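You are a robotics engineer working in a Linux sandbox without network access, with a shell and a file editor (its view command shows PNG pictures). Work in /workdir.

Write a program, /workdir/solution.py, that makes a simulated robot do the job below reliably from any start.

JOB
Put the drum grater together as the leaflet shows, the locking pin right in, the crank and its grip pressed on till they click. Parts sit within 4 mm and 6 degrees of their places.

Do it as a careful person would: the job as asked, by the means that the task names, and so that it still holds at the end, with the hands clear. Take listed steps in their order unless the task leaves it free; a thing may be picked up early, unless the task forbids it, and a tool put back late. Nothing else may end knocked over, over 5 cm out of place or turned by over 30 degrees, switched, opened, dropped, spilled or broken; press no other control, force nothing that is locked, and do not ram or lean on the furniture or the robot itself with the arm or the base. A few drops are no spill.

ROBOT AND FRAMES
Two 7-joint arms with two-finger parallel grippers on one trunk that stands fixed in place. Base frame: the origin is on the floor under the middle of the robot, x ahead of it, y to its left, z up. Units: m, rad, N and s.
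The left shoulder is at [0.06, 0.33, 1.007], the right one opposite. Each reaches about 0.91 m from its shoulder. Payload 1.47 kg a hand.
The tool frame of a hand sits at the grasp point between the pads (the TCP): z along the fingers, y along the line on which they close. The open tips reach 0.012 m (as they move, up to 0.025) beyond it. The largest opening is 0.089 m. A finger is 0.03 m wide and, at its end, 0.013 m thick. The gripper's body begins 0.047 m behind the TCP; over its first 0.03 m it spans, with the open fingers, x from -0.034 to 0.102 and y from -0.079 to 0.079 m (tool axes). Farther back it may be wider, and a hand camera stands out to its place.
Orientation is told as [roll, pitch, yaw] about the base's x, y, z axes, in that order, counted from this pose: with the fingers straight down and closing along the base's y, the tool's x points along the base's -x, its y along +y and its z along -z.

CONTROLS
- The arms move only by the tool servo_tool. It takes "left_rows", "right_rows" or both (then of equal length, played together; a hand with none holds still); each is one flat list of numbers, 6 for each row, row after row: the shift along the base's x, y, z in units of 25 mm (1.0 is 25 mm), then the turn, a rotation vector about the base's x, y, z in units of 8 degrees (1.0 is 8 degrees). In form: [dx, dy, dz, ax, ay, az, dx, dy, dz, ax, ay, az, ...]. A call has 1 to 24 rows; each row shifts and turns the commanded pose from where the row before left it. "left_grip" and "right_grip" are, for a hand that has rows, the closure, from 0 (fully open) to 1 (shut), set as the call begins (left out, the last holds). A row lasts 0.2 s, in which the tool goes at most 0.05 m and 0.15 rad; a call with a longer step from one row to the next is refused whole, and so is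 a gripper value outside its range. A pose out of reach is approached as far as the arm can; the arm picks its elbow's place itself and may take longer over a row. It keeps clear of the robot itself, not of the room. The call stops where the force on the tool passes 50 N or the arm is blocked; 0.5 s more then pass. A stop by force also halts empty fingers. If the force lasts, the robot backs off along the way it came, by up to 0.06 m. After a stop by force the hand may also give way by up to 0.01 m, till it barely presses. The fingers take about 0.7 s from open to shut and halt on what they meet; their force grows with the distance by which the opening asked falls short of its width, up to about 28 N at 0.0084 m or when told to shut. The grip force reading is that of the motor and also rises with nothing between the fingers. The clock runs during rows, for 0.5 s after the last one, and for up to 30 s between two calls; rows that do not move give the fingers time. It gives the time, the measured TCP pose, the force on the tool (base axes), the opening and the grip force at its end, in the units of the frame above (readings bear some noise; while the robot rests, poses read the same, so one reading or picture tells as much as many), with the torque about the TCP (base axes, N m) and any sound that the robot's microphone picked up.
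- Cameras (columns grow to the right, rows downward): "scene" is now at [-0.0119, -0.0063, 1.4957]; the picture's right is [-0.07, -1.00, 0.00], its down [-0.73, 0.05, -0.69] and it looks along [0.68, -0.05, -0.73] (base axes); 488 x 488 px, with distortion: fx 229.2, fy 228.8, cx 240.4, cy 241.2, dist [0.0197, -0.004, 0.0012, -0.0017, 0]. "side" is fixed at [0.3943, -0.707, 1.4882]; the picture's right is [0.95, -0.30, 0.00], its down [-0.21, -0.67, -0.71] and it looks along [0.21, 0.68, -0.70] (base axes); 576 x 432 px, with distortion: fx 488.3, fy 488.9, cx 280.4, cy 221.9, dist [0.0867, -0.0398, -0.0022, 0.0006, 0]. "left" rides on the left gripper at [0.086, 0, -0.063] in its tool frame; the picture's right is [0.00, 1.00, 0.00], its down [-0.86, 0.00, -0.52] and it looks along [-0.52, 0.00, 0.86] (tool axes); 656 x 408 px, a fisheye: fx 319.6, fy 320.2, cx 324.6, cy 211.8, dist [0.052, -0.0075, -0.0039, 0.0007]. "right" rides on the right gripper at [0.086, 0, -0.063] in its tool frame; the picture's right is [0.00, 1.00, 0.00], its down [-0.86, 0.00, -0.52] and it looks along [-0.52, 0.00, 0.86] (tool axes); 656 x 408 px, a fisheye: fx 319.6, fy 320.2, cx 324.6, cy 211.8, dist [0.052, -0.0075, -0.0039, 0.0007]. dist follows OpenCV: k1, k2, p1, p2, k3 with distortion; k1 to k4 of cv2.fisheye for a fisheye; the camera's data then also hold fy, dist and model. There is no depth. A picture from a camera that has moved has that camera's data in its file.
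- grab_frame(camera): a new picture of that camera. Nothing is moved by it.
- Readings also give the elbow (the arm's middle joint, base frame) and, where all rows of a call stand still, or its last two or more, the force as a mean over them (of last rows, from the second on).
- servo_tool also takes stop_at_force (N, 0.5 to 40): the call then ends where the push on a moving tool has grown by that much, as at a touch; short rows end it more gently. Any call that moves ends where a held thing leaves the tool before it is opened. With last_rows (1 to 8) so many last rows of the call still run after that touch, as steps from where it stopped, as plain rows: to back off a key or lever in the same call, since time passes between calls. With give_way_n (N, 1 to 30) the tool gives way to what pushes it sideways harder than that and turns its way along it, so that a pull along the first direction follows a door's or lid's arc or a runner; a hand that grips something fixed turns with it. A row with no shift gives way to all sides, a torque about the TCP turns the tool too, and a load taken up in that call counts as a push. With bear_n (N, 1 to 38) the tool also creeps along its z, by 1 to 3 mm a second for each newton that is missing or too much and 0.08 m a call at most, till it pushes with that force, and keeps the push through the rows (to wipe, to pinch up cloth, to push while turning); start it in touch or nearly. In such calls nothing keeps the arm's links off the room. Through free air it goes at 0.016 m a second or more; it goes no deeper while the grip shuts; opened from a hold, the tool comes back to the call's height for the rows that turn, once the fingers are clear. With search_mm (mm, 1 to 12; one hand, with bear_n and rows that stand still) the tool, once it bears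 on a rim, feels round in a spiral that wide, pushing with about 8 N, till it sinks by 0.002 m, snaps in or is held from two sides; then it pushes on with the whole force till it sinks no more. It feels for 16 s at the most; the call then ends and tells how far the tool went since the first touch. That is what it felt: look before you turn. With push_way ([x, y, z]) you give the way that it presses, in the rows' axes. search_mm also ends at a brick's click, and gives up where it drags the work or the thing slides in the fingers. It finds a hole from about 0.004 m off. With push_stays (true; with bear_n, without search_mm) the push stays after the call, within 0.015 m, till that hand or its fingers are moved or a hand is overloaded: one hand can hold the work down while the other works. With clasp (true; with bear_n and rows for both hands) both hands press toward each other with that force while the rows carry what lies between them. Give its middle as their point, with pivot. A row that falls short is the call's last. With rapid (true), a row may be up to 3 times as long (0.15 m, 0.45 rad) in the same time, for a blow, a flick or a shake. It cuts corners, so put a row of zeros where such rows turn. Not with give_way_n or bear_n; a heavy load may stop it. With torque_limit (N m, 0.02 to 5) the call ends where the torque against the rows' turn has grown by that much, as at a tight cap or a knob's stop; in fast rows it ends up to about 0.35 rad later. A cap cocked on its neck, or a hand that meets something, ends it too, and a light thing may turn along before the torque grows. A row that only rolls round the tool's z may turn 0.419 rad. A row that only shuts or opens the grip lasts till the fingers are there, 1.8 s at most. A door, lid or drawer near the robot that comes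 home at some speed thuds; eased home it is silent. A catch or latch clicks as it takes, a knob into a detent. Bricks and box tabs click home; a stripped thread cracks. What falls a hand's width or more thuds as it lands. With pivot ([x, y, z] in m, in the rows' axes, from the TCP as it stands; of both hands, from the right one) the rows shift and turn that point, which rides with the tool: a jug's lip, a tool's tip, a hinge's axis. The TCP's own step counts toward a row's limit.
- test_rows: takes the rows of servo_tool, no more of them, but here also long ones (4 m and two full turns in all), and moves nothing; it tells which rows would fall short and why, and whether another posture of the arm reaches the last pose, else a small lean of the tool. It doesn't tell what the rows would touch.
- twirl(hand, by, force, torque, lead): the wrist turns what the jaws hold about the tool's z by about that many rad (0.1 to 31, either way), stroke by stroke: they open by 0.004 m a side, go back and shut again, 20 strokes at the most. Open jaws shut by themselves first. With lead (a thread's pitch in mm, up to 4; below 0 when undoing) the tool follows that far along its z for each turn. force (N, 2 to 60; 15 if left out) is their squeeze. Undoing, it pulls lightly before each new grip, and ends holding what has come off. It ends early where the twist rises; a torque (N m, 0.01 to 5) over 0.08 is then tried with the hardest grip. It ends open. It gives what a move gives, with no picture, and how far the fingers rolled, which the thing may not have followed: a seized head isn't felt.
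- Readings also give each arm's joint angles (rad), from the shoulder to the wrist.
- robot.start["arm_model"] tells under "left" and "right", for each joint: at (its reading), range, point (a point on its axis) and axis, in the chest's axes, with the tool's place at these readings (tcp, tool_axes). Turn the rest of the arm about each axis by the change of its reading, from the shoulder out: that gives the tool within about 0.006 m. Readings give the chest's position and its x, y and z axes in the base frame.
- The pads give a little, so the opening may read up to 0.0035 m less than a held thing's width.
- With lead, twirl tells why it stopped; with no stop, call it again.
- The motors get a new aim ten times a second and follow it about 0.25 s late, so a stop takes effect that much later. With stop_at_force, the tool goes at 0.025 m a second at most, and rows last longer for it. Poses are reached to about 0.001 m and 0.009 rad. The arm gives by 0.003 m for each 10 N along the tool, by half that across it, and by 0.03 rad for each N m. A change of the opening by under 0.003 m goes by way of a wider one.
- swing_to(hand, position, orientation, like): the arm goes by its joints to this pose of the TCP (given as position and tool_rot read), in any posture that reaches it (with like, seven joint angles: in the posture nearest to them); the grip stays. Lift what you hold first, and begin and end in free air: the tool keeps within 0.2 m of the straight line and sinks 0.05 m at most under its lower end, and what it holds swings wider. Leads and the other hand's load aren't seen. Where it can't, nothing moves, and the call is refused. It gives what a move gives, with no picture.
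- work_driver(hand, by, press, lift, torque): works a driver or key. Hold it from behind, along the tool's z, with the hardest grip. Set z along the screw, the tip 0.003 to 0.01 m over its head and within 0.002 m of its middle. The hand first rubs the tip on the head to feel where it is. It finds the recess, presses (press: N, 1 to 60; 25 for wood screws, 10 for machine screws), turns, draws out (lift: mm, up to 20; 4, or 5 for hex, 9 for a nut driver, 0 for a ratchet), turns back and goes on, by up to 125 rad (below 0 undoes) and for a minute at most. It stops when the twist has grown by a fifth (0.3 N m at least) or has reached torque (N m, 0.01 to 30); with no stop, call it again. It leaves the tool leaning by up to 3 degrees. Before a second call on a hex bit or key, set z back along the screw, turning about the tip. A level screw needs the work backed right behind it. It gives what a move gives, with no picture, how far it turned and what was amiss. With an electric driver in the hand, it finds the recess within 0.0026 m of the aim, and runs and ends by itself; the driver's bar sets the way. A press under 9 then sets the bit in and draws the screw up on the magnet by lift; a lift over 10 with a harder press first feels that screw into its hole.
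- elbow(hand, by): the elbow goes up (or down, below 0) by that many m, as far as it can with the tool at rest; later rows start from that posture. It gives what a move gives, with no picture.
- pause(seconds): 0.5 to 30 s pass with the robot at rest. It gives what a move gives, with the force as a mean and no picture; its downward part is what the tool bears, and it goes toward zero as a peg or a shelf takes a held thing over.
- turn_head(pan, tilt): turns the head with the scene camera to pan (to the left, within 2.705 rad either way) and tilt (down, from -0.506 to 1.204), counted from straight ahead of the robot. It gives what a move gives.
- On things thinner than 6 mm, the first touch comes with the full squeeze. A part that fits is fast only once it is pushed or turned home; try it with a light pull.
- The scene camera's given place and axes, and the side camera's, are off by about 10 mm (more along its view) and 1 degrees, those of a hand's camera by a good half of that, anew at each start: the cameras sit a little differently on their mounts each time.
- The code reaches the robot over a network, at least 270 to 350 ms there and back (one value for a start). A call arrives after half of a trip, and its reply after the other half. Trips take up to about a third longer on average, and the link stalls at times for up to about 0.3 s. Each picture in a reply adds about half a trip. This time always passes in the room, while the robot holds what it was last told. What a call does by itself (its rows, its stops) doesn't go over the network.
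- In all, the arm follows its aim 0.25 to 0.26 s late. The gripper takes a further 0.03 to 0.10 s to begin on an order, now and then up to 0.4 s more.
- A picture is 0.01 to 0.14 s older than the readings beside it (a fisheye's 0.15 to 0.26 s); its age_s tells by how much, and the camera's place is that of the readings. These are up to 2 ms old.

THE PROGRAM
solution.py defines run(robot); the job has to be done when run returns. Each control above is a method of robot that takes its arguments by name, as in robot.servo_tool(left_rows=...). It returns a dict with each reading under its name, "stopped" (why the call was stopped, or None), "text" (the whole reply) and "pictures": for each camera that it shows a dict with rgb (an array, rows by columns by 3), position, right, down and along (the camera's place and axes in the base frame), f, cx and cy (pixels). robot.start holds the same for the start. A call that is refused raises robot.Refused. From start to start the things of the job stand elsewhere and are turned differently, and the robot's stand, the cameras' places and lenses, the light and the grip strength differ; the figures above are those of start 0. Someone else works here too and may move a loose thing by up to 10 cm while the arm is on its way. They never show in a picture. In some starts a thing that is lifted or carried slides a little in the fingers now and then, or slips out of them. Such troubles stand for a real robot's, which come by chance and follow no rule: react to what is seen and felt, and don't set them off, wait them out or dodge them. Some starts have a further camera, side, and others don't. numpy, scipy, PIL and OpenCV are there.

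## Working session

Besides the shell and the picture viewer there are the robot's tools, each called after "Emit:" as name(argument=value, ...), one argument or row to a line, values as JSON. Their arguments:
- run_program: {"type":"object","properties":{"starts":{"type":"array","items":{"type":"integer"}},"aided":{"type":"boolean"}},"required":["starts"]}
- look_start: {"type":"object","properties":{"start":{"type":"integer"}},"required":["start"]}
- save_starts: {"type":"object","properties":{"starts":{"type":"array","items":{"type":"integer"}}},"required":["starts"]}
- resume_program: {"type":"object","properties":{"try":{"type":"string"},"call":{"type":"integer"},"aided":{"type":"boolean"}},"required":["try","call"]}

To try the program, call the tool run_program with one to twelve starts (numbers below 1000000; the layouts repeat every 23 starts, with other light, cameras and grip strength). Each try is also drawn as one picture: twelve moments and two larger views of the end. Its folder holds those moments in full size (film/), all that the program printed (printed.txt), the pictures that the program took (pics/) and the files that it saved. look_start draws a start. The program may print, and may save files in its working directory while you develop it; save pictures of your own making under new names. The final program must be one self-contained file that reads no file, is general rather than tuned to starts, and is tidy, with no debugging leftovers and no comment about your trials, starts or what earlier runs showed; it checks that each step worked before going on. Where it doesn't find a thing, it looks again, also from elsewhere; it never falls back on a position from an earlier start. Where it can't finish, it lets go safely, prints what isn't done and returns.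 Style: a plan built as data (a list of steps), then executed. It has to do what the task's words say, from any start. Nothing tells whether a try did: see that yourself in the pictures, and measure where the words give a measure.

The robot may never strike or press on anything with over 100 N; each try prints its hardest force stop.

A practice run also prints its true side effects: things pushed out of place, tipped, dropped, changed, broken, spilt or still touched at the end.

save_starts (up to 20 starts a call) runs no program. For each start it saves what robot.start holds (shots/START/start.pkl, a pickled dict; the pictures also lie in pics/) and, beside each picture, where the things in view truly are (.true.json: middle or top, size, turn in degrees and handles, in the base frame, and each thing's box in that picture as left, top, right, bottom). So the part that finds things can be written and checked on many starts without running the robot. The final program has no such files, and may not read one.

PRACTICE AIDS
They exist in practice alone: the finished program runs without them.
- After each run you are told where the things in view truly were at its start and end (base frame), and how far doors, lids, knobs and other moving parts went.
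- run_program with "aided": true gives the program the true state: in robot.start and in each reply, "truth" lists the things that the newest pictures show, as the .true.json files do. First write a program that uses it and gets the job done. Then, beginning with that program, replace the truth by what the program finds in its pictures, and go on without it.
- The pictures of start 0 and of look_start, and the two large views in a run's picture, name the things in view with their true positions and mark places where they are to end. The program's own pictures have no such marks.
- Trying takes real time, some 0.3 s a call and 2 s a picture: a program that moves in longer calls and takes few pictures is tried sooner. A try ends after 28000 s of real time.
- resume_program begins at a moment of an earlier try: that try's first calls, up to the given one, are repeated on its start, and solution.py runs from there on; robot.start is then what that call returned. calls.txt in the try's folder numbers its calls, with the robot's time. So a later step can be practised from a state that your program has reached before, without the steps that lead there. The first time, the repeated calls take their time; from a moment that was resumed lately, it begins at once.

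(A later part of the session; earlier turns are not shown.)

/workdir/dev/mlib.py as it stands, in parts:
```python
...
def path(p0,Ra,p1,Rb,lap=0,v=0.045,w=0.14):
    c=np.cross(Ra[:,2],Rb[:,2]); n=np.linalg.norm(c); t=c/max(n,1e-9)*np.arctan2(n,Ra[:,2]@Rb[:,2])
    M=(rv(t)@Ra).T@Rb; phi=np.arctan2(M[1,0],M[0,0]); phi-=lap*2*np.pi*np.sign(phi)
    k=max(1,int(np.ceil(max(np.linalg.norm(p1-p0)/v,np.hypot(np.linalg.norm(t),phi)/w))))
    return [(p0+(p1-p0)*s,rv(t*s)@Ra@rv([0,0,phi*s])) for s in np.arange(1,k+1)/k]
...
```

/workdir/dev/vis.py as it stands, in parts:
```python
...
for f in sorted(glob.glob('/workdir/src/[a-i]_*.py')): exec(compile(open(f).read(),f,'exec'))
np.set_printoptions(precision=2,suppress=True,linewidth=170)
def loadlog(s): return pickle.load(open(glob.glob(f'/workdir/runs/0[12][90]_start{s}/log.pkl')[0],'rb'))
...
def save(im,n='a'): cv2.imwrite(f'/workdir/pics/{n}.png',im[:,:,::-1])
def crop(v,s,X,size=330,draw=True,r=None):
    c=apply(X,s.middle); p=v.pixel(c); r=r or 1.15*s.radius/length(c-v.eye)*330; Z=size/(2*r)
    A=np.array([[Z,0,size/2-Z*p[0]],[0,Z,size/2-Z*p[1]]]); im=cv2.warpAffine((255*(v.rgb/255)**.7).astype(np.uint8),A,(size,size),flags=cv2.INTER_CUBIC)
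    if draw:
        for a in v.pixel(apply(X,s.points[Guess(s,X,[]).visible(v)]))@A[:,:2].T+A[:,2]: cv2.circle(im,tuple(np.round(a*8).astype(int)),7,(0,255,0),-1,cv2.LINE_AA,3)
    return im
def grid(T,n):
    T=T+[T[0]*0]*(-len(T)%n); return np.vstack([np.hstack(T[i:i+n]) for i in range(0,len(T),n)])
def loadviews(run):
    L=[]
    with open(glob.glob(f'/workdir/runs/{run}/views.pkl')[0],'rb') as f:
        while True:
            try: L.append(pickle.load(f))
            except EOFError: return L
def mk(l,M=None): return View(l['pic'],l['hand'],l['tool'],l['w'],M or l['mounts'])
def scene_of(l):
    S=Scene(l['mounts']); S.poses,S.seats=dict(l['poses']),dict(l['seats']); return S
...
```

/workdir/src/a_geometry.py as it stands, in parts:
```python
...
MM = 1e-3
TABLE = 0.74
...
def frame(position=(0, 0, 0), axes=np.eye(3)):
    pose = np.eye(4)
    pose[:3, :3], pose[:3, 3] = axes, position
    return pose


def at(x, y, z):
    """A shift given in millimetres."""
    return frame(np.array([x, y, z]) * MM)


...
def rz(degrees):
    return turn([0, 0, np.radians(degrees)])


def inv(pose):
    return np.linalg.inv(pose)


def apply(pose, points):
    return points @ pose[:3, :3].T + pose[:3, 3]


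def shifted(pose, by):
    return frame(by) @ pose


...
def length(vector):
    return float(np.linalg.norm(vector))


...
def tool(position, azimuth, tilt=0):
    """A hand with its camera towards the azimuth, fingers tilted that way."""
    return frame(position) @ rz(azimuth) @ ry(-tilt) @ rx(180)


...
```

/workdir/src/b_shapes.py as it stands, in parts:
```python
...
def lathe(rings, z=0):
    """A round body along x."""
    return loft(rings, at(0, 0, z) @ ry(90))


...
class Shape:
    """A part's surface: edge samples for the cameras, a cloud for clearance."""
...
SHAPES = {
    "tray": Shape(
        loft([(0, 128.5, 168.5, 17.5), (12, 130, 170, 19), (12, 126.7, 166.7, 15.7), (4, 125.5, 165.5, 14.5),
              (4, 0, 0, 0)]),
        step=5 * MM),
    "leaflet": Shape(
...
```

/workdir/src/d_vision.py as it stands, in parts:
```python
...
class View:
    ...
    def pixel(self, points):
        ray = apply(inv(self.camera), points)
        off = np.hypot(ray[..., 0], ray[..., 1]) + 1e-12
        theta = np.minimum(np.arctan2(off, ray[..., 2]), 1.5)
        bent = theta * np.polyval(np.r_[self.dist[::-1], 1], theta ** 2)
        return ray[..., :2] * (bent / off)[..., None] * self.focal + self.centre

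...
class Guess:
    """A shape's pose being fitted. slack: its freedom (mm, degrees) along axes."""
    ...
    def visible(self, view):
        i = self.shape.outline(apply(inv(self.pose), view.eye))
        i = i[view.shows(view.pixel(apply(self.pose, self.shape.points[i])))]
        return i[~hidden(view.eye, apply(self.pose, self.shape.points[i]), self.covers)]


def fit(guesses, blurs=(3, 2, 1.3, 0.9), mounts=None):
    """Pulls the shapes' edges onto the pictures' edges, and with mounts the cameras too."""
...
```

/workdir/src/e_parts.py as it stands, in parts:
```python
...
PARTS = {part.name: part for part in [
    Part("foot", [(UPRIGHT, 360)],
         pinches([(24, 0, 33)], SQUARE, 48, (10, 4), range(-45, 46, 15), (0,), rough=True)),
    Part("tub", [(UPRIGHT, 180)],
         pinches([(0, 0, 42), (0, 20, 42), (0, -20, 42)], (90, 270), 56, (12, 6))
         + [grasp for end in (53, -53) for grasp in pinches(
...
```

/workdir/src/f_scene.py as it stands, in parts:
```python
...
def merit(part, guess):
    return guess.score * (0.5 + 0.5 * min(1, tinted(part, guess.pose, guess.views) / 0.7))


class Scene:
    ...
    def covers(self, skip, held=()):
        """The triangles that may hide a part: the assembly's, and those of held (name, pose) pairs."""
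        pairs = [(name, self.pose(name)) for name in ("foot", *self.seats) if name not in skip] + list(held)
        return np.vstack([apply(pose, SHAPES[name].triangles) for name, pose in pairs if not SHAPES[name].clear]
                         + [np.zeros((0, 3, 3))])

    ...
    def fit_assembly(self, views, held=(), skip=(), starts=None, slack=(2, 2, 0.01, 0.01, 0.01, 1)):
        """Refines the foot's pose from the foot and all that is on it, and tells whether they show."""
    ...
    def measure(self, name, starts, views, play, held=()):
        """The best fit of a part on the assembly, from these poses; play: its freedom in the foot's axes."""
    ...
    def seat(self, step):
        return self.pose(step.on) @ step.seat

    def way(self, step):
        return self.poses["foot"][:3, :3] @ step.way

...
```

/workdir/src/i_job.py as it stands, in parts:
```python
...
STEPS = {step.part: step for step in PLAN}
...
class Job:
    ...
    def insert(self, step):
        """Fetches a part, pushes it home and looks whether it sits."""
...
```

```bash
cd /workdir && for s in 46 57; do dev/L 024_start$s | awk '/line_up grip/{p=1} /insert hopper/{p=0} p'; done; python - <<'E'
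import sys; sys.path.insert(0,'dev')
from vis import *
for s in (46,54,57):
    L=loadviews(f'024_start{s}'); print(s)
    for l in L:
        T={t['name'].split()[-1]:t for t in l['truth']}
        if 'foot' not in T or 'drum' not in l['seats'] and 'drum' not in l['tag']: continue
        f=T['foot']; F=frame([*f['centre'][:2],TABLE])@rz(f['yaw'])
        out=''
        for n in 'column housing pin drum crank grip'.split():
            if n in T:
                d=(apply(inv(F),np.array(T[n]['centre']))-apply(STEPS[n].home,SHAPES[n].middle))*1e3
                out+=f" {n[:3]}{np.round(d,1)}t{T[n]['tilt']}" if length(d)<30 else ''
        print(l['n'],l['tag'][:16],out)
E
```

```text
230 520s line_up grip
232 522s fit_held grip -> score0.57 d[-0.4 -0.3 -0.3] r[ 0.1 -1. 0.2] err[ 0.4 -0.5 0.4] yaw14.5 tilt89 
232 522s sight_seat grip -> d[ 0.1 -0.2 0.1] foot err[-0. 0.4 0.8] yaw-0.2 tilt0 
232 522s home_in grip right 
233 527s . servo rx16 p[ 591.5 -110. 849. ] F[ 0.7 -0.2 -0.2] w23.2 T[ 0. -2. 0.] sf7 
234 528s . servo rx2 p[ 590.9 -108.1 849.8] F[-0.5 0.3 -0.5] w23.2 T[-2. -1. -2.] sf7 
235 529s . servo rx2 p[ 590.9 -106.3 849.6] F[-0.4 -1.2 -0.2] w23.2 T[-3. 0. 3.] sf7 
236 530s . servo rx2 p[ 591.8 -104.7 850.3] F[ 1.3 -2.6 1.7] w23.2 T[ 8. -1. -11.] sf7 heard: snap
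236 530s hang_crank right
237 534s . servo rx11 p[ 612.1 -105.8 841.9] F[ 0.7 -4.1 3.9] w23.2 T[26. -7. 2.] sf12 
238 535s . servo rx1 p[ 612.1 -106. 842. ] F[ 0.4 -1.8 2.3] w23.2 T[19. 1. -3.] 
239 538s . servo rx24 p[ 610.8 -115. 842. ] F[0.5 1.4 0.6] w23.2 T[21. -1. 1.] sf4 stopped in row 14 (right hand): F
240 540s . servo rx3 p[ 611.4 -112.8 840.6] F[0.1 2.1 1.6] w23.2 T[19. -5. 6.] 
240 540s release right
241 541s . servo rx1 p[ 611.6 -113.5 840.7] F[-0.8 -0.5 -0.5] w39.7 
242 543s . servo rx7 p[ 580.6 -127.2 896.8] F[-0.3 -1.3 -0.5] w39.7 
244 545s sight_part grip -> off1.6 merit0.69 est[0.4 0.7 1.4] true[-1.2 -0. -1.3] tilt90
244 545s inspect grip -> True
271 523s line_up grip
273 524s fit_held grip -> score0.56 d[ 1.9 -0.3 -2.5] r[0.1 0.8 0.1] err[ 0.2 -2.8 1.5] yaw26.3 tilt90 
273 524s sight_seat grip -> d[ 0.3 -0. -0.1] foot err[0.3 0.5 0.8] yaw0.6 tilt0 
274 526s . servo rx2 p[ 508.3 -183.4 844.2] F[-0.4 0. 0. ] w23.2 T[1. 2. 1.] sf10 
276 528s fit_held grip -> score0.57 d[ 0.1 -0. 0.1] r[-0. -0.2 -0.1] err[ 1.4 -2.2 1.9] yaw43.4 tilt90 
276 528s sight_seat grip -> d[ 0.3 -0. -0.1] foot err[0.2 0.8 0.8] yaw0.6 tilt0 
276 528s home_in grip right 
277 534s . servo rx16 p[ 498.5 -144.8 843.8] F[ 0.1 -2.6 0.7] w23.2 T[ 2. -2. -2.] sf7 
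278 535s . servo rx2 p[ 499.4 -143.5 844. ] F[ 1. -2.2 1.6] w23.2 T[11. -3. -6.] sf7 heard: snap
278 535s hang_crank right
279 538s . servo rx8 p[ 512.7 -141.2 840.5] F[ 0.4 -3.9 2.9] w23.2 T[ 21. 4. -12.] sf12 
280 539s . servo rx1 p[ 512.8 -141.3 840.3] F[ 0.9 -2.2 1.8] w23.2 T[10. 0. -9.] 
281 542s . servo rx24 p[ 514.7 -149.4 840.3] F[-0.4 0.7 1.7] w23.2 T[16. 0. 6.] sf4 stopped in row 14 (right hand): F
282 544s . servo rx2 p[ 514.3 -148.1 840.4] F[ 0.1 0.3 -0.4] w23.2 T[-3. 0. 1.] 
282 544s release right
283 545s . servo rx1 p[ 514.3 -147.8 840.2] F[0.5 0.3 0.3] w39.7 
284 547s . servo rx8 p[ 495.8 -168.8 899.3] F[-0.1 -0.2 0.1] w39.7 
286 549s sight_part grip -> off0.9 merit0.73 est[-0.9 0.1 0.3] true[-2. 0.3 -1.3] tilt90
286 549s inspect grip -> True
46
163 approach drum  col[ 1.1 -0.7  0. ]t0 hou[-0.9 -0.8  0. ]t0 pin[-0.1 -1.8 -0.5]t92
166 take drum  col[ 1.1 -0.7  0. ]t0 hou[-0.9 -0.8  0. ]t0 pin[-0.1 -1.8 -0.5]t92
172 line_up drum dru  col[ 1.1 -0.7  0. ]t0 hou[-0.9 -0.8  0. ]t0 pin[-0.1 -1.8 -0.5]t92
181 insert drum  col[ 1.1 -0.7  0. ]t0 hou[0.  0.3 0. ]t0 pin[ 0.9 -1.7 -0.5]t92 dru[-3.3  0.1 -1.3]t90
188 approach crank  col[ 1.1 -0.7  0. ]t0 hou[0.  0.3 0. ]t0 pin[ 0.9 -1.7 -0.5]t92 dru[-3.3  0.1 -1.3]t90
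191 take crank  col[ 1.1 -0.7  0. ]t0 hou[0.  0.3 0. ]t0 pin[ 0.9 -1.7 -0.5]t92 dru[-3.3  0.1 -1.3]t90
202 line_up crank cr  col[ 2.1 -0.6  0. ]t1 hou[ 2.1 -0.6  0. ]t0 pin[ 2.  -2.7 -0.5]t92 dru[-0.2 -0.7 -1.3]t90
215 side_views right  col[ 1.1 -0.7  0. ]t0 hou[ 1.1 -0.7  0. ]t0 pin[ 2.  -2.7 -0.5]t92 dru[-1.2 -0.8 -1.3]t90 cra[ -1.2 -15.1   2.7]t90
219 side_views right  col[ 1.1 -0.7  0. ]t0 hou[ 1.1 -0.7  0. ]t0 pin[ 2.  -2.7 -0.5]t92 dru[-1.2 -0.8 -1.3]t90 cra[ -1.2 -15.1   2.7]t90
223 approach grip  col[ 1.1 -0.7  0. ]t0 hou[ 1.1 -0.7  0. ]t0 pin[ 2.  -2.7 -0.5]t92 dru[-1.2 -0.8 -1.3]t90 cra[ -1.2 -15.1   2.7]t90
226 take grip  col[ 1.1 -0.7  0. ]t0 hou[ 1.1 -0.7  0. ]t0 pin[ 2.  -2.7 -0.5]t92 dru[-1.2 -0.8 -1.3]t90 cra[ -1.2 -15.1   2.7]t90
232 line_up grip gri  col[ 1.1 -0.7  0. ]t0 hou[ 1.1 -0.7  0. ]t0 pin[ 2.  -2.7 -0.5]t92 dru[-1.2 -0.8 -1.3]t90 cra[ -1.2 -15.1   2.7]t90
244 insert grip  col[ 1.1 -0.7  0. ]t0 hou[ 0.1 -0.7  0. ]t0 pin[ 1.  -2.7 -0.5]t92 dru[-1.2 -0.8 -1.3]t90 cra[-1.  -0.1 -1.3]t90 gri[-1.2 -0.  -1.3]t90
248 approach hopper  col[ 1.1 -0.7  0. ]t0 hou[ 0.1 -0.7  0. ]t0 pin[ 1.  -2.7 -0.5]t92 dru[-1.2 -0.8 -1.3]t90 cra[-1.  -0.1 -1.3]t90 gri[-1.2 -0.  -1.3]t90
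251 take hopper  col[ 1.1 -0.7  0. ]t0 hou[ 0.1 -0.7  0. ]t0 pin[ 1.  -2.7 -0.5]t92 dru[-1.2 -0.8 -1.3]t90 cra[-1.  -0.1 -1.3]t90 gri[-1.2 -0.  -1.3]t90
258 line_up hopper h  col[ 1.1 -0.7  0. ]t0 hou[ 0.1 -0.7  0. ]t0 pin[ 1.  -2.7 -0.5]t92 dru[-1.2 -0.8 -1.3]t90 cra[-1.  -0.1 -1.3]t90 gri[-1.2 -0.  -1.3]t90
266 insert hopper  col[ 1.1 -0.7  0. ]t0 hou[ 0.1 -0.7  0. ]t0 pin[ 1.  -2.7 -0.5]t92 dru[-1.2 -0.8 -1.3]t90 cra[-1.  -0.1 -1.3]t90 gri[-1.2 -0.  -1.3]t90
270 approach pusher  col[ 1.1 -0.7  0. ]t0 hou[ 0.1 -0.7  0. ]t0 pin[ 1.  -2.7 -0.5]t92 dru[-1.2 -0.8 -1.3]t90 cra[-1.  -0.1 -1.3]t90 gri[-1.2 -0.  -1.3]t90
273 take pusher  col[ 1.1 -0.7  0. ]t0 hou[ 0.1 -0.7  0. ]t0 pin[ 1.  -2.7 -0.5]t92 dru[-1.2 -0.8 -1.3]t90 cra[-1.  -0.1 -1.3]t90 gri[-1.2 -0.  -1.3]t90
279 line_up pusher p  col[ 1.1 -0.7  0. ]t0 hou[ 0.1 -0.7  0. ]t0 pin[ 1.  -2.7 -0.5]t92 dru[-1.2 -0.8 -1.3]t90 cra[-1.  -0.1 -1.3]t90 gri[-1.2 -0.  -1.3]t90
287 insert pusher  col[ 1.1 -0.7  0. ]t0 hou[ 1.1 -0.7  0. ]t0 pin[ 1.  -2.7 -0.5]t92 dru[-1.2 -0.8 -1.3]t90 cra[-0.9 -2.1 -1.3]t90 gri[-1.  -4.  -1.3]t90
293 side_views left   col[ 1.1 -0.7  0. ]t0 hou[ 1.1 -0.7  0. ]t0 pin[ 1.  -2.7 -0.5]t92 dru[-1.2 -0.8 -1.3]t90 cra[-0.9 -2.1 -1.3]t90 gri[-1.  -4.  -1.3]t90
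297 side_views left   col[ 1.1 -0.7  0. ]t0 hou[ 1.1 -0.7  0. ]t0 pin[ 1.  -2.7 -0.5]t92 dru[-1.2 -0.8 -1.3]t90 cra[-0.9 -2.1 -1.3]t90 gri[-1.  -4.  -1.3]t90
303 side_views left   col[ 1.1 -0.7  0. ]t0 hou[ 1.1 -0.7  0. ]t0 pin[ 1.  -2.7 -0.5]t92 dru[-1.2 -0.8 -1.3]t90 cra[-0.9 -2.1 -1.3]t90 gri[-1.  -4.  -1.3]t90
307 side_views left   col[ 1.1 -0.7  0. ]t0 hou[ 1.1 -0.7  0. ]t0 pin[ 1.  -2.7 -0.5]t92 dru[-1.2 -0.8 -1.3]t90 cra[-0.9 -2.1 -1.3]t90 gri[-1.  -4.  -1.3]t90
54
200 approach drum  col[1.1 0.2 0. ]t0 hou[0.1 0.1 0. ]t0 pin[ 0.5 -0.9 -0.5]t92
203 take drum  col[1.1 0.2 0. ]t0 hou[0.1 0.1 0. ]t0 pin[ 0.5 -0.9 -0.5]t92
209 line_up drum dru  col[1.1 0.2 0. ]t0 hou[0.1 0.1 0. ]t0 pin[ 0.5 -0.9 -0.5]t92
218 insert drum  col[1.1 0.2 0. ]t0 hou[-0.9  0.   0. ]t0 pin[-0.5 -1.  -0.5]t92 dru[-2.2 -0.1 -1.3]t90
224 approach crank  col[1.1 0.2 0. ]t0 hou[-0.9  0.   0. ]t0 pin[-0.5 -1.  -0.5]t92 dru[-2.2 -0.1 -1.3]t90
227 take crank  col[1.1 0.2 0. ]t0 hou[-0.9  0.   0. ]t0 pin[-0.5 -1.  -0.5]t92 dru[-2.2 -0.1 -1.3]t90
233 line_up crank  col[1.1 0.2 0. ]t0 hou[-0.9  0.   0. ]t0 pin[-0.5 -1.  -0.5]t92 dru[-2.2 -0.1 -1.3]t90
240 approach crank  col[1.1 0.2 0. ]t0 hou[-0.9  0.   0. ]t0 pin[-0.5 -1.  -0.5]t92 dru[-2.2 -0.1 -1.3]t90
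243 take crank  col[1.1 0.2 0. ]t0 hou[-0.9  0.   0. ]t0 pin[-0.5 -1.  -0.5]t92 dru[-2.2 -0.1 -1.3]t90
254 line_up crank cr  col[1.1 0.2 0. ]t1 hou[2.1 0.3 0. ]t1 pin[ 1.5 -0.8  0.5]t92 dru[-0.3  1.1 -1.3]t90
269 side_views right  col[1.1 0.2 0. ]t0 hou[1.1 0.2 0. ]t0 pin[ 1.5 -0.8 -0.5]t92 dru[-1.2  0.  -1.3]t90 cra[ -0.6 -12.8   2.7]t90
273 side_views right  col[1.1 0.2 0. ]t0 hou[1.1 0.2 0. ]t0 pin[ 1.5 -0.8 -0.5]t92 dru[-1.2  0.  -1.3]t90 cra[ -0.6 -12.8   2.7]t90
278 approach pusher  col[1.1 0.2 0. ]t0 hou[1.1 0.2 0. ]t0 pin[ 1.5 -0.8 -0.5]t92 dru[-1.2  0.  -1.3]t90 cra[ -0.6 -12.8   2.7]t90
281 take pusher  col[1.1 0.2 0. ]t0 hou[1.1 0.2 0. ]t0 pin[ 1.5 -0.8 -0.5]t92 dru[-1.2  0.  -1.3]t90 cra[ -0.6 -12.8   2.7]t90
287 line_up pusher  col[1.1 0.2 0. ]t0 hou[1.1 0.2 0. ]t0 pin[ 1.5 -0.8 -0.5]t92 dru[-1.2  0.  -1.3]t90 cra[ -0.6 -12.8   2.7]t90
290 line_up pusher  col[1.1 0.2 0. ]t0 hou[1.1 0.2 0. ]t0 pin[ 1.5 -0.8 -0.5]t92 dru[-1.2  0.  -1.3]t90 cra[ -0.6 -12.8   2.7]t90
298 approach grip  col[1.1 0.2 0. ]t0 hou[1.1 0.2 0. ]t0 pin[ 1.5 -0.8 -0.5]t92 dru[-1.2  0.  -1.3]t90 cra[ -0.6 -12.8   2.7]t90
301 take grip  col[1.1 0.2 0. ]t0 hou[1.1 0.2 0. ]t0 pin[ 1.5 -0.8 -0.5]t92 dru[-1.2  0.  -1.3]t90 cra[ -0.6 -12.8   2.7]t90
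307 line_up grip gri  col[1.1 0.2 0. ]t0 hou[1.1 0.2 0. ]t0 pin[ 1.5 -0.8 -0.5]t92 dru[-1.2  0.  -1.3]t90 cra[ -0.6 -12.8   2.7]t90
319 insert grip  col[0.1 0.1 0. ]t0 hou[-0.9  0.   0. ]t0 pin[-0.4 -2.  -0.5]t92 dru[-3.2 -0.2 -1.3]t90 cra[-2.8  1.  -1.3]t90 gri[-2.   0.9 -1.3]t90
323 approach hopper  col[0.1 0.1 0. ]t0 hou[-0.9  0.   0. ]t0 pin[-0.4 -2.  -0.5]t92 dru[-3.2 -0.2 -1.3]t90 cra[-2.8  1.  -1.3]t90 gri[-2.   0.9 -1.3]t90
326 take hopper  col[0.1 0.1 0. ]t0 hou[-0.9  0.   0. ]t0 pin[-0.4 -2.  -0.5]t92 dru[-3.2 -0.2 -1.3]t90 cra[-2.8  1.  -1.3]t90 gri[-2.   0.9 -1.3]t90
332 line_up hopper h  col[0.1 0.1 0. ]t0 hou[-0.9  0.   0. ]t0 pin[-0.4 -2.  -0.5]t92 dru[-3.2 -0.2 -1.3]t90 cra[-2.8  1.  -1.3]t90 gri[-2.   0.9 -1.3]t90
341 insert hopper  col[0.1 0.1 0. ]t0 hou[-0.9  0.   0. ]t0 pin[-0.4 -2.  -0.5]t92 dru[-3.2 -0.2 -1.3]t90 cra[-2.8  1.  -1.3]t90 gri[-2.   0.9 -1.3]t90
345 approach pusher  col[0.1 0.1 0. ]t0 hou[-0.9  0.   0. ]t0 pin[-0.4 -2.  -0.5]t92 dru[-3.2 -0.2 -1.3]t90 cra[-2.8  1.  -1.3]t90 gri[-2.   0.9 -1.3]t90
348 take pusher  col[0.1 0.1 0. ]t0 hou[-0.9  0.   0. ]t0 pin[-0.4 -2.  -0.5]t92 dru[-3.2 -0.2 -1.3]t90 cra[-2.8  1.  -1.3]t90 gri[-2.   0.9 -1.3]t90
354 line_up pusher p  col[0.1 0.1 0. ]t0 hou[-0.9  0.   0. ]t0 pin[-0.4 -2.  -0.5]t92 dru[-3.2 -0.2 -1.3]t90 cra[-2.8  1.  -1.3]t90 gri[-2.   0.9 -1.3]t90
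363 insert pusher  col[0.1 0.1 0. ]t0 hou[-0.9  0.   0. ]t0 pin[-0.5 -1.  -0.5]t92 dru[-3.3  0.8 -1.3]t90 cra[-2.8  0.  -1.3]t90 gri[-3.  -0.2 -1.3]t90
369 side_views left   col[0.1 0.1 0. ]t0 hou[-0.9  0.   0. ]t0 pin[-0.5 -1.  -0.5]t92 dru[-3.3  0.8 -1.3]t90 cra[-2.8  0.  -1.3]t90 gri[-3.  -0.2 -1.3]t90
373 side_views left   col[0.1 0.1 0. ]t0 hou[-0.9  0.   0. ]t0 pin[-0.5 -1.  -0.5]t92 dru[-3.3  0.8 -1.3]t90 cra[-2.8  0.  -1.3]t90 gri[-3.  -0.2 -1.3]t90
379 side_views left   col[0.1 0.1 0. ]t0 hou[-0.9  0.   0. ]t0 pin[-0.5 -1.  -0.5]t92 dru[-3.3  0.8 -1.3]t90 cra[-2.8  0.  -1.3]t90 gri[-3.  -0.2 -1.3]t90
383 side_views left   col[0.1 0.1 0. ]t0 hou[-0.9  0.   0. ]t0 pin[-0.5 -1.  -0.5]t92 dru[-3.3  0.8 -1.3]t90 cra[-2.8  0.  -1.3]t90 gri[-3.  -0.2 -1.3]t90
57
206 approach drum  col[1.3 0.  0. ]t0 hou[0.3 0.2 0. ]t0 pin[ 0.6 -2.1 -0.5]t92
209 take drum  col[1.3 0.  0. ]t0 hou[0.3 0.2 0. ]t0 pin[ 0.6 -2.1 -0.5]t92
215 line_up drum dru  col[1.3 0.  0. ]t0 hou[0.3 0.2 0. ]t0 pin[ 0.6 -2.1 -0.5]t92
223 insert drum  col[0.3 0.2 0. ]t0 hou[0.3 0.2 0. ]t0 pin[ 0.8 -1.1 -0.5]t92 dru[-2.9  0.7 -1.3]t90
229 approach crank  col[0.3 0.2 0. ]t0 hou[0.3 0.2 0. ]t0 pin[ 0.8 -1.1 -0.5]t92 dru[-2.9  0.7 -1.3]t90
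232 take crank  col[0.3 0.2 0. ]t0 hou[0.3 0.2 0. ]t0 pin[ 0.8 -1.1 -0.5]t92 dru[-2.9  0.7 -1.3]t90
243 line_up crank cr  col[1.3 0.  0. ]t0 hou[1.3 0.  0. ]t0 pin[ 1.8 -1.2 -0.5]t92 dru[-1.   0.4 -1.3]t90
256 side_views right  col[1.3 0.  0. ]t0 hou[0.3 0.2 0. ]t0 pin[ 1.8 -1.2 -0.5]t92 dru[-1.   0.4 -1.3]t90 cra[-1.3 -8.8  0.7]t90
260 side_views right  col[1.3 0.  0. ]t0 hou[0.3 0.2 0. ]t0 pin[ 1.8 -1.2 -0.5]t92 dru[-1.   0.4 -1.3]t90 cra[-1.3 -8.8  0.7]t90
264 approach grip  col[1.3 0.  0. ]t0 hou[0.3 0.2 0. ]t0 pin[ 1.8 -1.2 -0.5]t92 dru[-1.   0.4 -1.3]t90 cra[-1.3 -8.8  0.7]t90
267 take grip  col[1.3 0.  0. ]t0 hou[0.3 0.2 0. ]t0 pin[ 1.8 -1.2 -0.5]t92 dru[-1.   0.4 -1.3]t90 cra[-1.3 -8.8  0.7]t90
273 line_up grip gri  col[1.3 0.  0. ]t0 hou[0.3 0.2 0. ]t0 pin[ 1.8 -1.2 -0.5]t92 dru[-1.   0.4 -1.3]t90 cra[-1.3 -8.8  0.7]t90
276 line_up grip gri  col[1.3 0.  0. ]t0 hou[0.3 0.2 0. ]t0 pin[ 1.8 -1.2 -0.5]t92 dru[-1.   0.4 -1.3]t90 cra[-1.3 -8.8  0.7]t90
286 insert grip  col[0.3 0.2 0. ]t0 hou[0.3 0.2 0. ]t0 pin[ 0.6 -2.1 -0.5]t92 dru[-2.1 -0.5 -1.3]t90 cra[-1.9  0.4 -1.3]t90 gri[-2.   0.3 -1.3]t90
290 approach hopper  col[0.3 0.2 0. ]t0 hou[0.3 0.2 0. ]t0 pin[ 0.6 -2.1 -0.5]t92 dru[-2.1 -0.5 -1.3]t90 cra[-1.9  0.4 -1.3]t90 gri[-2.   0.3 -1.3]t90
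293 take hopper  col[0.3 0.2 0. ]t0 hou[0.3 0.2 0. ]t0 pin[ 0.6 -2.1 -0.5]t92 dru[-2.1 -0.5 -1.3]t90 cra[-1.9  0.4 -1.3]t90 gri[-2.   0.3 -1.3]t90
299 line_up hopper h  col[0.3 0.2 0. ]t0 hou[0.3 0.2 0. ]t0 pin[ 0.6 -2.1 -0.5]t92 dru[-2.1 -0.5 -1.3]t90 cra[-1.9  0.4 -1.3]t90 gri[-2.   0.3 -1.3]t90
307 insert hopper  col[0.3 0.2 0. ]t0 hou[-0.7  0.4  0. ]t0 pin[ 0.6 -2.1 -0.5]t92 dru[-2.9  0.7 -1.3]t90 cra[-1.7  1.4 -1.3]t90 gri[-1.8  1.2 -1.3]t90
311 approach pusher  col[0.3 0.2 0. ]t0 hou[-0.7  0.4  0. ]t0 pin[ 0.6 -2.1 -0.5]t92 dru[-2.9  0.7 -1.3]t90 cra[-1.7  1.4 -1.3]t90 gri[-1.8  1.2 -1.3]t90
314 take pusher  col[0.3 0.2 0. ]t0 hou[-0.7  0.4  0. ]t0 pin[ 0.6 -2.1 -0.5]t92 dru[-2.9  0.7 -1.3]t90 cra[-1.7  1.4 -1.3]t90 gri[-1.8  1.2 -1.3]t90
320 line_up pusher p  col[0.3 0.2 0. ]t0 hou[-0.7  0.4  0. ]t0 pin[ 0.6 -2.1 -0.5]t92 dru[-2.9  0.7 -1.3]t90 cra[-1.7  1.4 -1.3]t90 gri[-1.8  1.2 -1.3]t90
323 line_up pusher p  col[0.3 0.2 0. ]t0 hou[-0.7  0.4  0. ]t0 pin[ 0.6 -2.1 -0.5]t92 dru[-2.9  0.7 -1.3]t90 cra[-1.7  1.4 -1.3]t90 gri[-1.8  1.2 -1.3]t90
328 insert pusher  col[0.3 0.2 0. ]t0 hou[-0.7  0.4  0. ]t0 pin[ 0.6 -2.1 -0.5]t92 dru[-2.9  0.7 -1.3]t90 cra[-1.9  0.4 -1.3]t90 gri[-2.1 -0.7 -1.3]t90
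334 side_views left   col[0.3 0.2 0. ]t0 hou[-0.7  0.4  0. ]t0 pin[ 0.6 -2.1 -0.5]t92 dru[-2.9  0.7 -1.3]t90 cra[-1.9  0.4 -1.3]t90 gri[-2.1 -0.7 -1.3]t90
338 side_views left   col[0.3 0.2 0. ]t0 hou[-0.7  0.4  0. ]t0 pin[ 0.6 -2.1 -0.5]t92 dru[-2.9  0.7 -1.3]t90 cra[-1.9  0.4 -1.3]t90 gri[-2.1 -0.7 -1.3]t90
344 side_views left   col[0.3 0.2 0. ]t0 hou[-0.7  0.4  0. ]t0 pin[ 0.6 -2.1 -0.5]t92 dru[-2.9  0.7 -1.3]t90 cra[-1.9  0.4 -1.3]t90 gri[-2.1 -0.7 -1.3]t90
348 side_views left   col[0.3 0.2 0. ]t0 hou[-0.7  0.4  0. ]t0 pin[ 0.6 -2.1 -0.5]t92 dru[-2.9  0.7 -1.3]t90 cra[-1.9  0.4 -1.3]t90 gri[-2.1 -0.7 -1.3]t90
```

```bash
cd /workdir/dev && cat > t25.py <<'E'
from vis import *
import sys
def truerel(l,n):
    T={t['name'].split()[-1]:t for t in l['truth']}
    if n not in T or 'foot' not in T: return None
    f=T['foot']; F=frame([*f['centre'][:2],TABLE])@rz(f['yaw'])
    return (apply(inv(F),np.array(T[n]['centre']))-apply(STEPS[n].home,SHAPES[n].middle))*1e3
for run in sys.argv[1:]:
    L=loadviews(run); print(run)
    for l in L:
        if not l['tag'].startswith('insert'): continue
        n=l['tag'].split()[1]; st=STEPS[n]; out=f"{n:8s} true{truerel(l,n)}"
        for cross in (2,0.8,0.4):
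            S=scene_of(l); S.seats.pop(n,None); v=mk(l); part=PARTS[n]
            S.fit_assembly([v],[(n,S.seat(st))],[n]); seat=S.seat(st)
            starts=[shifted(seat,-S.way(st)*b*MM) for b in range(0,int(st.mouth)+1,5)]
            b=S.measure(n,starts,[v],(*np.where(st.way,2.5,cross),1.5,1.5,1.5))
            out+=f" | {(apply(inv(S.poses['foot'])@b.pose,part.shape.middle)-apply(st.home,part.shape.middle))*1e3} {merit(part,b):.2f}"
        print(out)
E
sed -i 's/precision=2/precision=1/' vis.py; OPENBLAS_NUM_THREADS=1 python t25.py 024_start46 024_start54 024_start57
```

```text
024_start46
tub      true[-0.1  1.   0. ] | [-0.1  0.6 -1.1] 0.77 | [-0.1  0.5 -1.1] 0.76 | [ 0.   0.3 -1.1] 0.75
column   true[ 1.1 -0.7  0. ] | [-0.5 -0.1  0. ] 0.79 | [-0.5 -0.2  0.1] 0.79 | [-0.2 -0.2 -0. ] 0.79
housing  true[0.  0.3 0. ] | [-0.5  0.2 -0.6] 0.73 | [-0.5  0.2 -0.5] 0.73 | [-0.4  0.1 -0.5] 0.73
pin      true[-0.1 -1.8 -0.5] | [-0.5 -6.9  3.3] 0.74 | [-0.5 -3.3  0.2] 0.69 | [-0.2 -3.2  0.1] 0.68
drum     true[-3.3  0.1 -1.3] | [-4.  -0.1 -0.6] 0.70 | [-4.1 -0.  -0.2] 0.69 | [-4.2  0.  -0.1] 0.70
grip     true[-1.2 -0.  -1.3] | [0.6 0.5 1.7] 0.68 | [-0.1  0.9  0.9] 0.67 | [-0.4  0.8  0.5] 0.65
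hopper   true[1.  0.3 0. ] | [2.2 0.7 0. ] 0.63 | [1.9 0.6 0.4] 0.63 | [0.1 0.4 1.9] 0.55
pusher   true[2.  0.4 0. ] | [1.  1.1 3.3] 0.74 | [0.8 1.  3.3] 0.74 | [0.4 0.8 3.4] 0.73
024_start54
tub      true[0.7 1.  0. ] | [-0.4 -0.3 -0.2] 0.65 | [-0.4 -0.3 -0.3] 0.64 | [-0.3 -0.2 -0.1] 0.64
column   true[ 0.2 -0.9  0. ] | [-0.1 -0.4 -0.9] 0.75 | [-0.1 -0.5 -0.8] 0.75 | [-0.1 -0.2 -0.9] 0.75
housing  true[ 0.2 -0.9  0. ] | [ 0.3 -0.4 -1.1] 0.67 | [ 0.3 -0.3 -1.1] 0.67 | [ 0.2 -0.2 -0.9] 0.67
pin      true[ 0.5 -0.9 -0.5] | [-0.7 -8.8  5. ] 0.70 | [-0.2 -3.   0.2] 0.58 | [-0.  -2.9  0. ] 0.57
drum     true[-2.2 -0.1 -1.3] | [-2.8 -0.1 -0.8] 0.61 | [-3.  -0.  -0.2] 0.61 | [-3.  -0.  -0.1] 0.61
grip     true[-2.   0.9 -1.3] | [-0.3  0.2  1.3] 0.63 | [-0.9  0.4  0.6] 0.63 | [-1.2  0.4  0.3] 0.64
hopper   true[0.1 0.1 0. ] | [ 0.4  0.6 -0.4] 0.71 | [ 0.3  0.6 -0.3] 0.70 | [ 0.2  0.4 -0.1] 0.69
pusher   true[-0.   1.1  0. ] | [0.1 1.5 2.3] 0.79 | [0.1 0.9 1.7] 0.74 | [0.1 0.3 1.2] 0.70
024_start57
tub      true[-0.7  0.2  0. ] | [-0.6 -0.6 -1.3] 0.76 | [-0.6 -0.5 -1.3] 0.76 | [-0.5 -0.3 -1.1] 0.75
column   true[1.3 0.  0. ] | [ 1.4  0.3 -0.5] 0.71 | [ 1.   0.2 -0.6] 0.71 | [ 0.4  0.2 -0.9] 0.70
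housing  true[0.3 0.2 0. ] | [ 0.2  0.3 -1.7] 0.68 | [ 0.2  0.3 -1.6] 0.68 | [ 0.2  0.3 -1.6] 0.68
pin      true[ 0.6 -2.1 -0.5] | [ 0.2 -5.8  2. ] 0.73 | [ 0.2 -3.6  0.2] 0.68 | [ 0.1 -3.5  0.1] 0.67
drum     true[-2.9  0.7 -1.3] | [-4.  -0.  -0.5] 0.65 | [-4.1  0.  -0.2] 0.64 | [-4.1  0.  -0.1] 0.65
grip     true[-2.   0.3 -1.3] | [-0.8  0.1  0.3] 0.74 | [-1.   0.1  0.2] 0.73 | [-1.1  0.   0.1] 0.71
hopper   true[ 0.3  0.2 -0. ] | [ 0.2  0.9 -0.6] 0.70 | [ 0.2  0.8 -0.5] 0.70 | [ 0.1  0.6 -0.4] 0.69
pusher   true[ 0.3  0.2 -0. ] | [ 0.9 -0.2  3. ] 0.78 | [ 0.5 -0.2  3.5] 0.78 | [ 0.2 -0.1  3.8] 0.76
```

```bash
cd /workdir/dev && cat > t26.py <<'E'
from vis import *
T=[]
for run in ['024_start46','024_start54','024_start57']:
    L=loadviews(run)
    for l in L:
        if l['tag'].startswith('line_up pin') or l['tag'].startswith('insert pin'):
            t=[t for t in l['truth'] if 'pin' in t['name']][0]; S=scene_of(l); v=mk(l)
            if l['tag'].startswith('line'): X=v.tool@l['loads'][v.hand][1]
            else: X=S.seat(STEPS['pin'])
            X=frame(t['centre'],X[:3,:3]) 
            T.append(crop(v,SHAPES['pin'],X@at(-20,0,0),440,False,r=90))
            p=v.pixel(apply(X@at(-20,0,0),SHAPES['pin'].middle)); Z=440/180
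            for a in (v.pixel(apply(X,SHAPES['pin'].points[Guess(SHAPES['pin'],X,[]).visible(v)]))-p)*Z+220: cv2.circle(T[-1],tuple(np.round(a*8).astype(int)),7,(0,255,0),-1,cv2.LINE_AA,3)
save(grid(T[:6],3))
E
OPENBLAS_NUM_THREADS=1 python t26.py
```

```text
(no output)
```

View /workdir/pics/a.png

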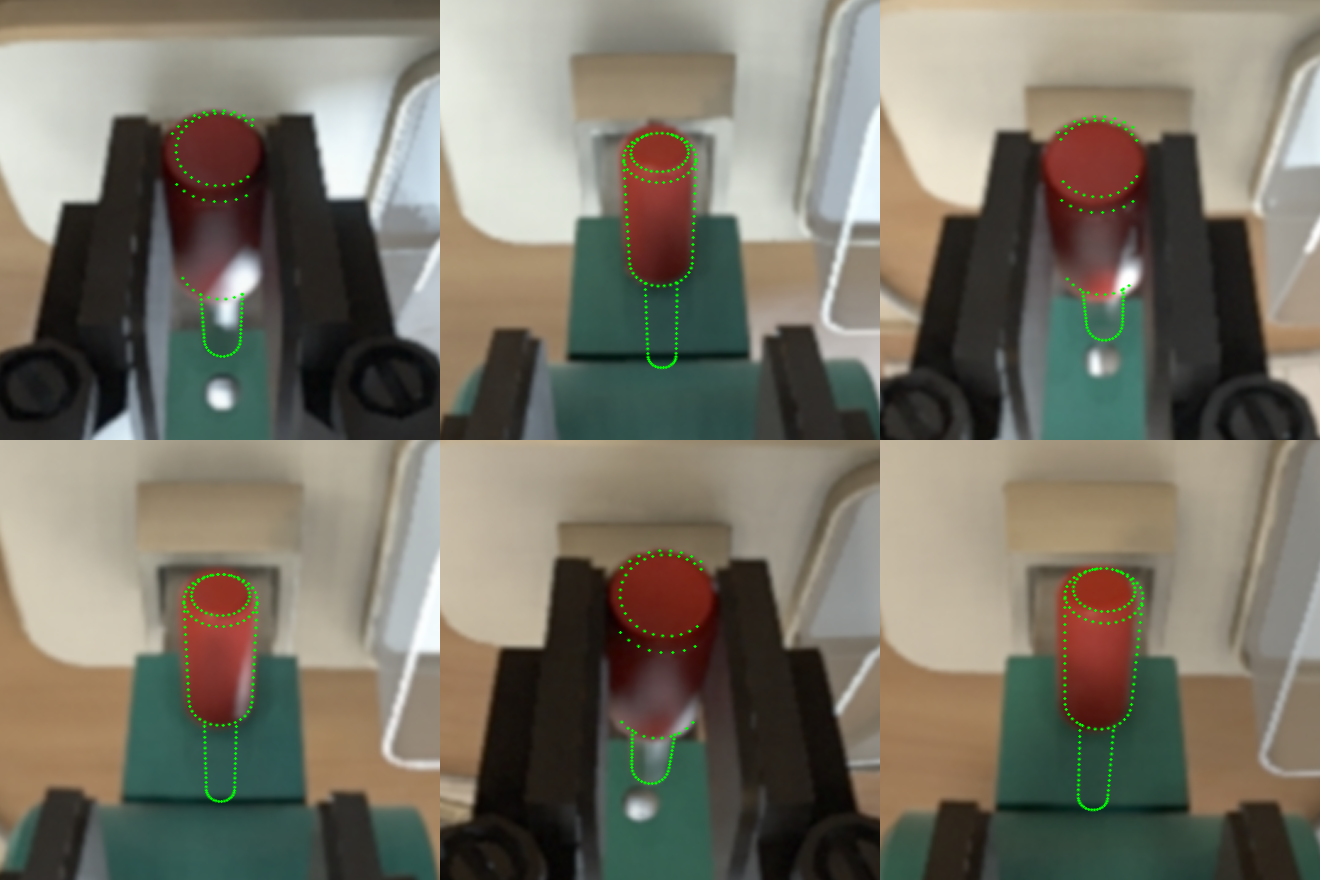

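```bash
cd /workdir/dev && cat > t27.py <<'E'
from vis import *
cases=[]
for run in ['024_start46','024_start54','024_start57','024_start47']:
    L=loadviews(run)
    for l in L:
        tag=l['tag']
        if not (tag.startswith(('line_up pin','insert pin','approach pin','take pin'))): continue
        t=[t for t in l['truth'] if 'pin' in t['name']][0]; S=scene_of(l); v=mk(l)
        if tag.startswith('line'): X=v.tool@l['loads'][v.hand][1]
        elif tag.startswith('insert'): X=S.seat(STEPS['pin'])
        else: X=S.poses['pin']
        cases.append((tag[:6],v,frame(t['centre'],X[:3,:3]),S.covers([]) if tag.startswith('insert') else np.zeros((0,3,3))))
def test(r,re,c,x0,x1,show=False):
    sh=Shape(lathe([(x0, 0), (x0, re), (x0+c, r), (x1, r), (x1, 4), (36.5, 4), (41, 1), (41, 0)]))
    sc=[];E=[]
    for k,v,X,cov in cases:
        g=Guess(sh,X,[v],(2,2,2,1,1,1),covers=cov); fit([g],(3,2,1.3,1)); sc.append(g.score); E.append((inv(X)@g.pose)[:3,3]*1e3)
    E=np.array(E); K=np.array([k for k,*_ in cases])
    print(r,re,c,x0,x1,f'score {np.mean(sc):.3f} rms {np.sqrt((E**2).mean()):.2f}',*[f"{k}{E[K==k].mean(0)}" for k in sorted(set(K))])
for p in [(7.6,6,1.5,-41,-5.5),(7.9,6,1.5,-41,-5.5),(7.9,6.6,1.5,-41,-5.5),(8.1,6.6,1.5,-41,-5.5),(7.9,7,1.2,-41,-5.5),(7.9,6.6,1.5,-41.5,-5.5),(7.9,6.6,1.5,-41.5,-6.5),(7.9,6.6,1.5,-41,-6.5),(7.6,6.6,1.,-41,-5.5),(8.1,7,1.5,-41.5,-6)]: test(*p)
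E
OPENBLAS_NUM_THREADS=1 python t27.py
```

```text
7.6 6 1.5 -41 -5.5 score 0.626 rms 0.65 approa[-0.2 -0.9  0. ] insert[-0.9 -0.9 -0. ] line_u[-0.5 -0.4  0.7] take p[-1.  -0.3  0.3]
7.9 6 1.5 -41 -5.5 score 0.628 rms 0.52 approa[ 0.2 -0.8 -0.4] insert[-0.7 -0.8 -0.1] line_u[-0.  -0.5  0.5] take p[ 0.  -0.3 -0.2]
7.9 6.6 1.5 -41 -5.5 score 0.671 rms 0.51 approa[ 0.5 -0.8 -0.5] insert[-0.4 -0.8 -0.1] line_u[ 0.2 -0.6  0.3] take p[ 0.3 -0.3 -0.3]
8.1 6.6 1.5 -41 -5.5 score 0.648 rms 0.63 approa[ 0.7 -0.6 -0.7] insert[-0.3 -0.7 -0.3] line_u[ 0.4 -0.6  0.2] take p[ 0.9 -0.3 -0.7]
7.9 7 1.2 -41 -5.5 score 0.663 rms 0.57 approa[ 0.7 -0.7 -0.5] insert[-0.1 -0.8 -0.1] line_u[ 0.4 -0.5  0.4] take p[ 0.5 -0.3 -0.2]
7.9 6.6 1.5 -41.5 -5.5 score 0.672 rms 0.56 approa[ 0.7 -0.7 -0.5] insert[-0.1 -0.8 -0.1] line_u[ 0.5 -0.6  0.3] take p[ 0.6 -0.3 -0.3]
7.9 6.6 1.5 -41.5 -6.5 score 0.662 rms 0.55 approa[ 0.7 -0.8 -0.1] insert[-0.2 -0.8  0.3] line_u[ 0.3 -0.6  0.5] take p[ 0.5 -0.3 -0.1]
7.9 6.6 1.5 -41 -6.5 score 0.654 rms 0.51 approa[ 0.4 -0.8 -0.1] insert[-0.4 -0.8  0.3] line_u[ 0.  -0.5  0.5] take p[ 0.1 -0.3 -0.1]
7.6 6.6 1.0 -41 -5.5 score 0.672 rms 0.53 approa[ 0.1 -0.8 -0. ] insert[-0.5 -0.9  0. ] line_u[ 0.1 -0.6  0.5] take p[-0.5 -0.3  0.3]
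8.1 7 1.5 -41.5 -6 score 0.640 rms 0.75 approa[ 1.2 -0.7 -0.6] insert[ 0.3 -0.7 -0.1] line_u[ 0.5 -0.6  0.5] take p[ 1.4 -0.3 -0.5]
```

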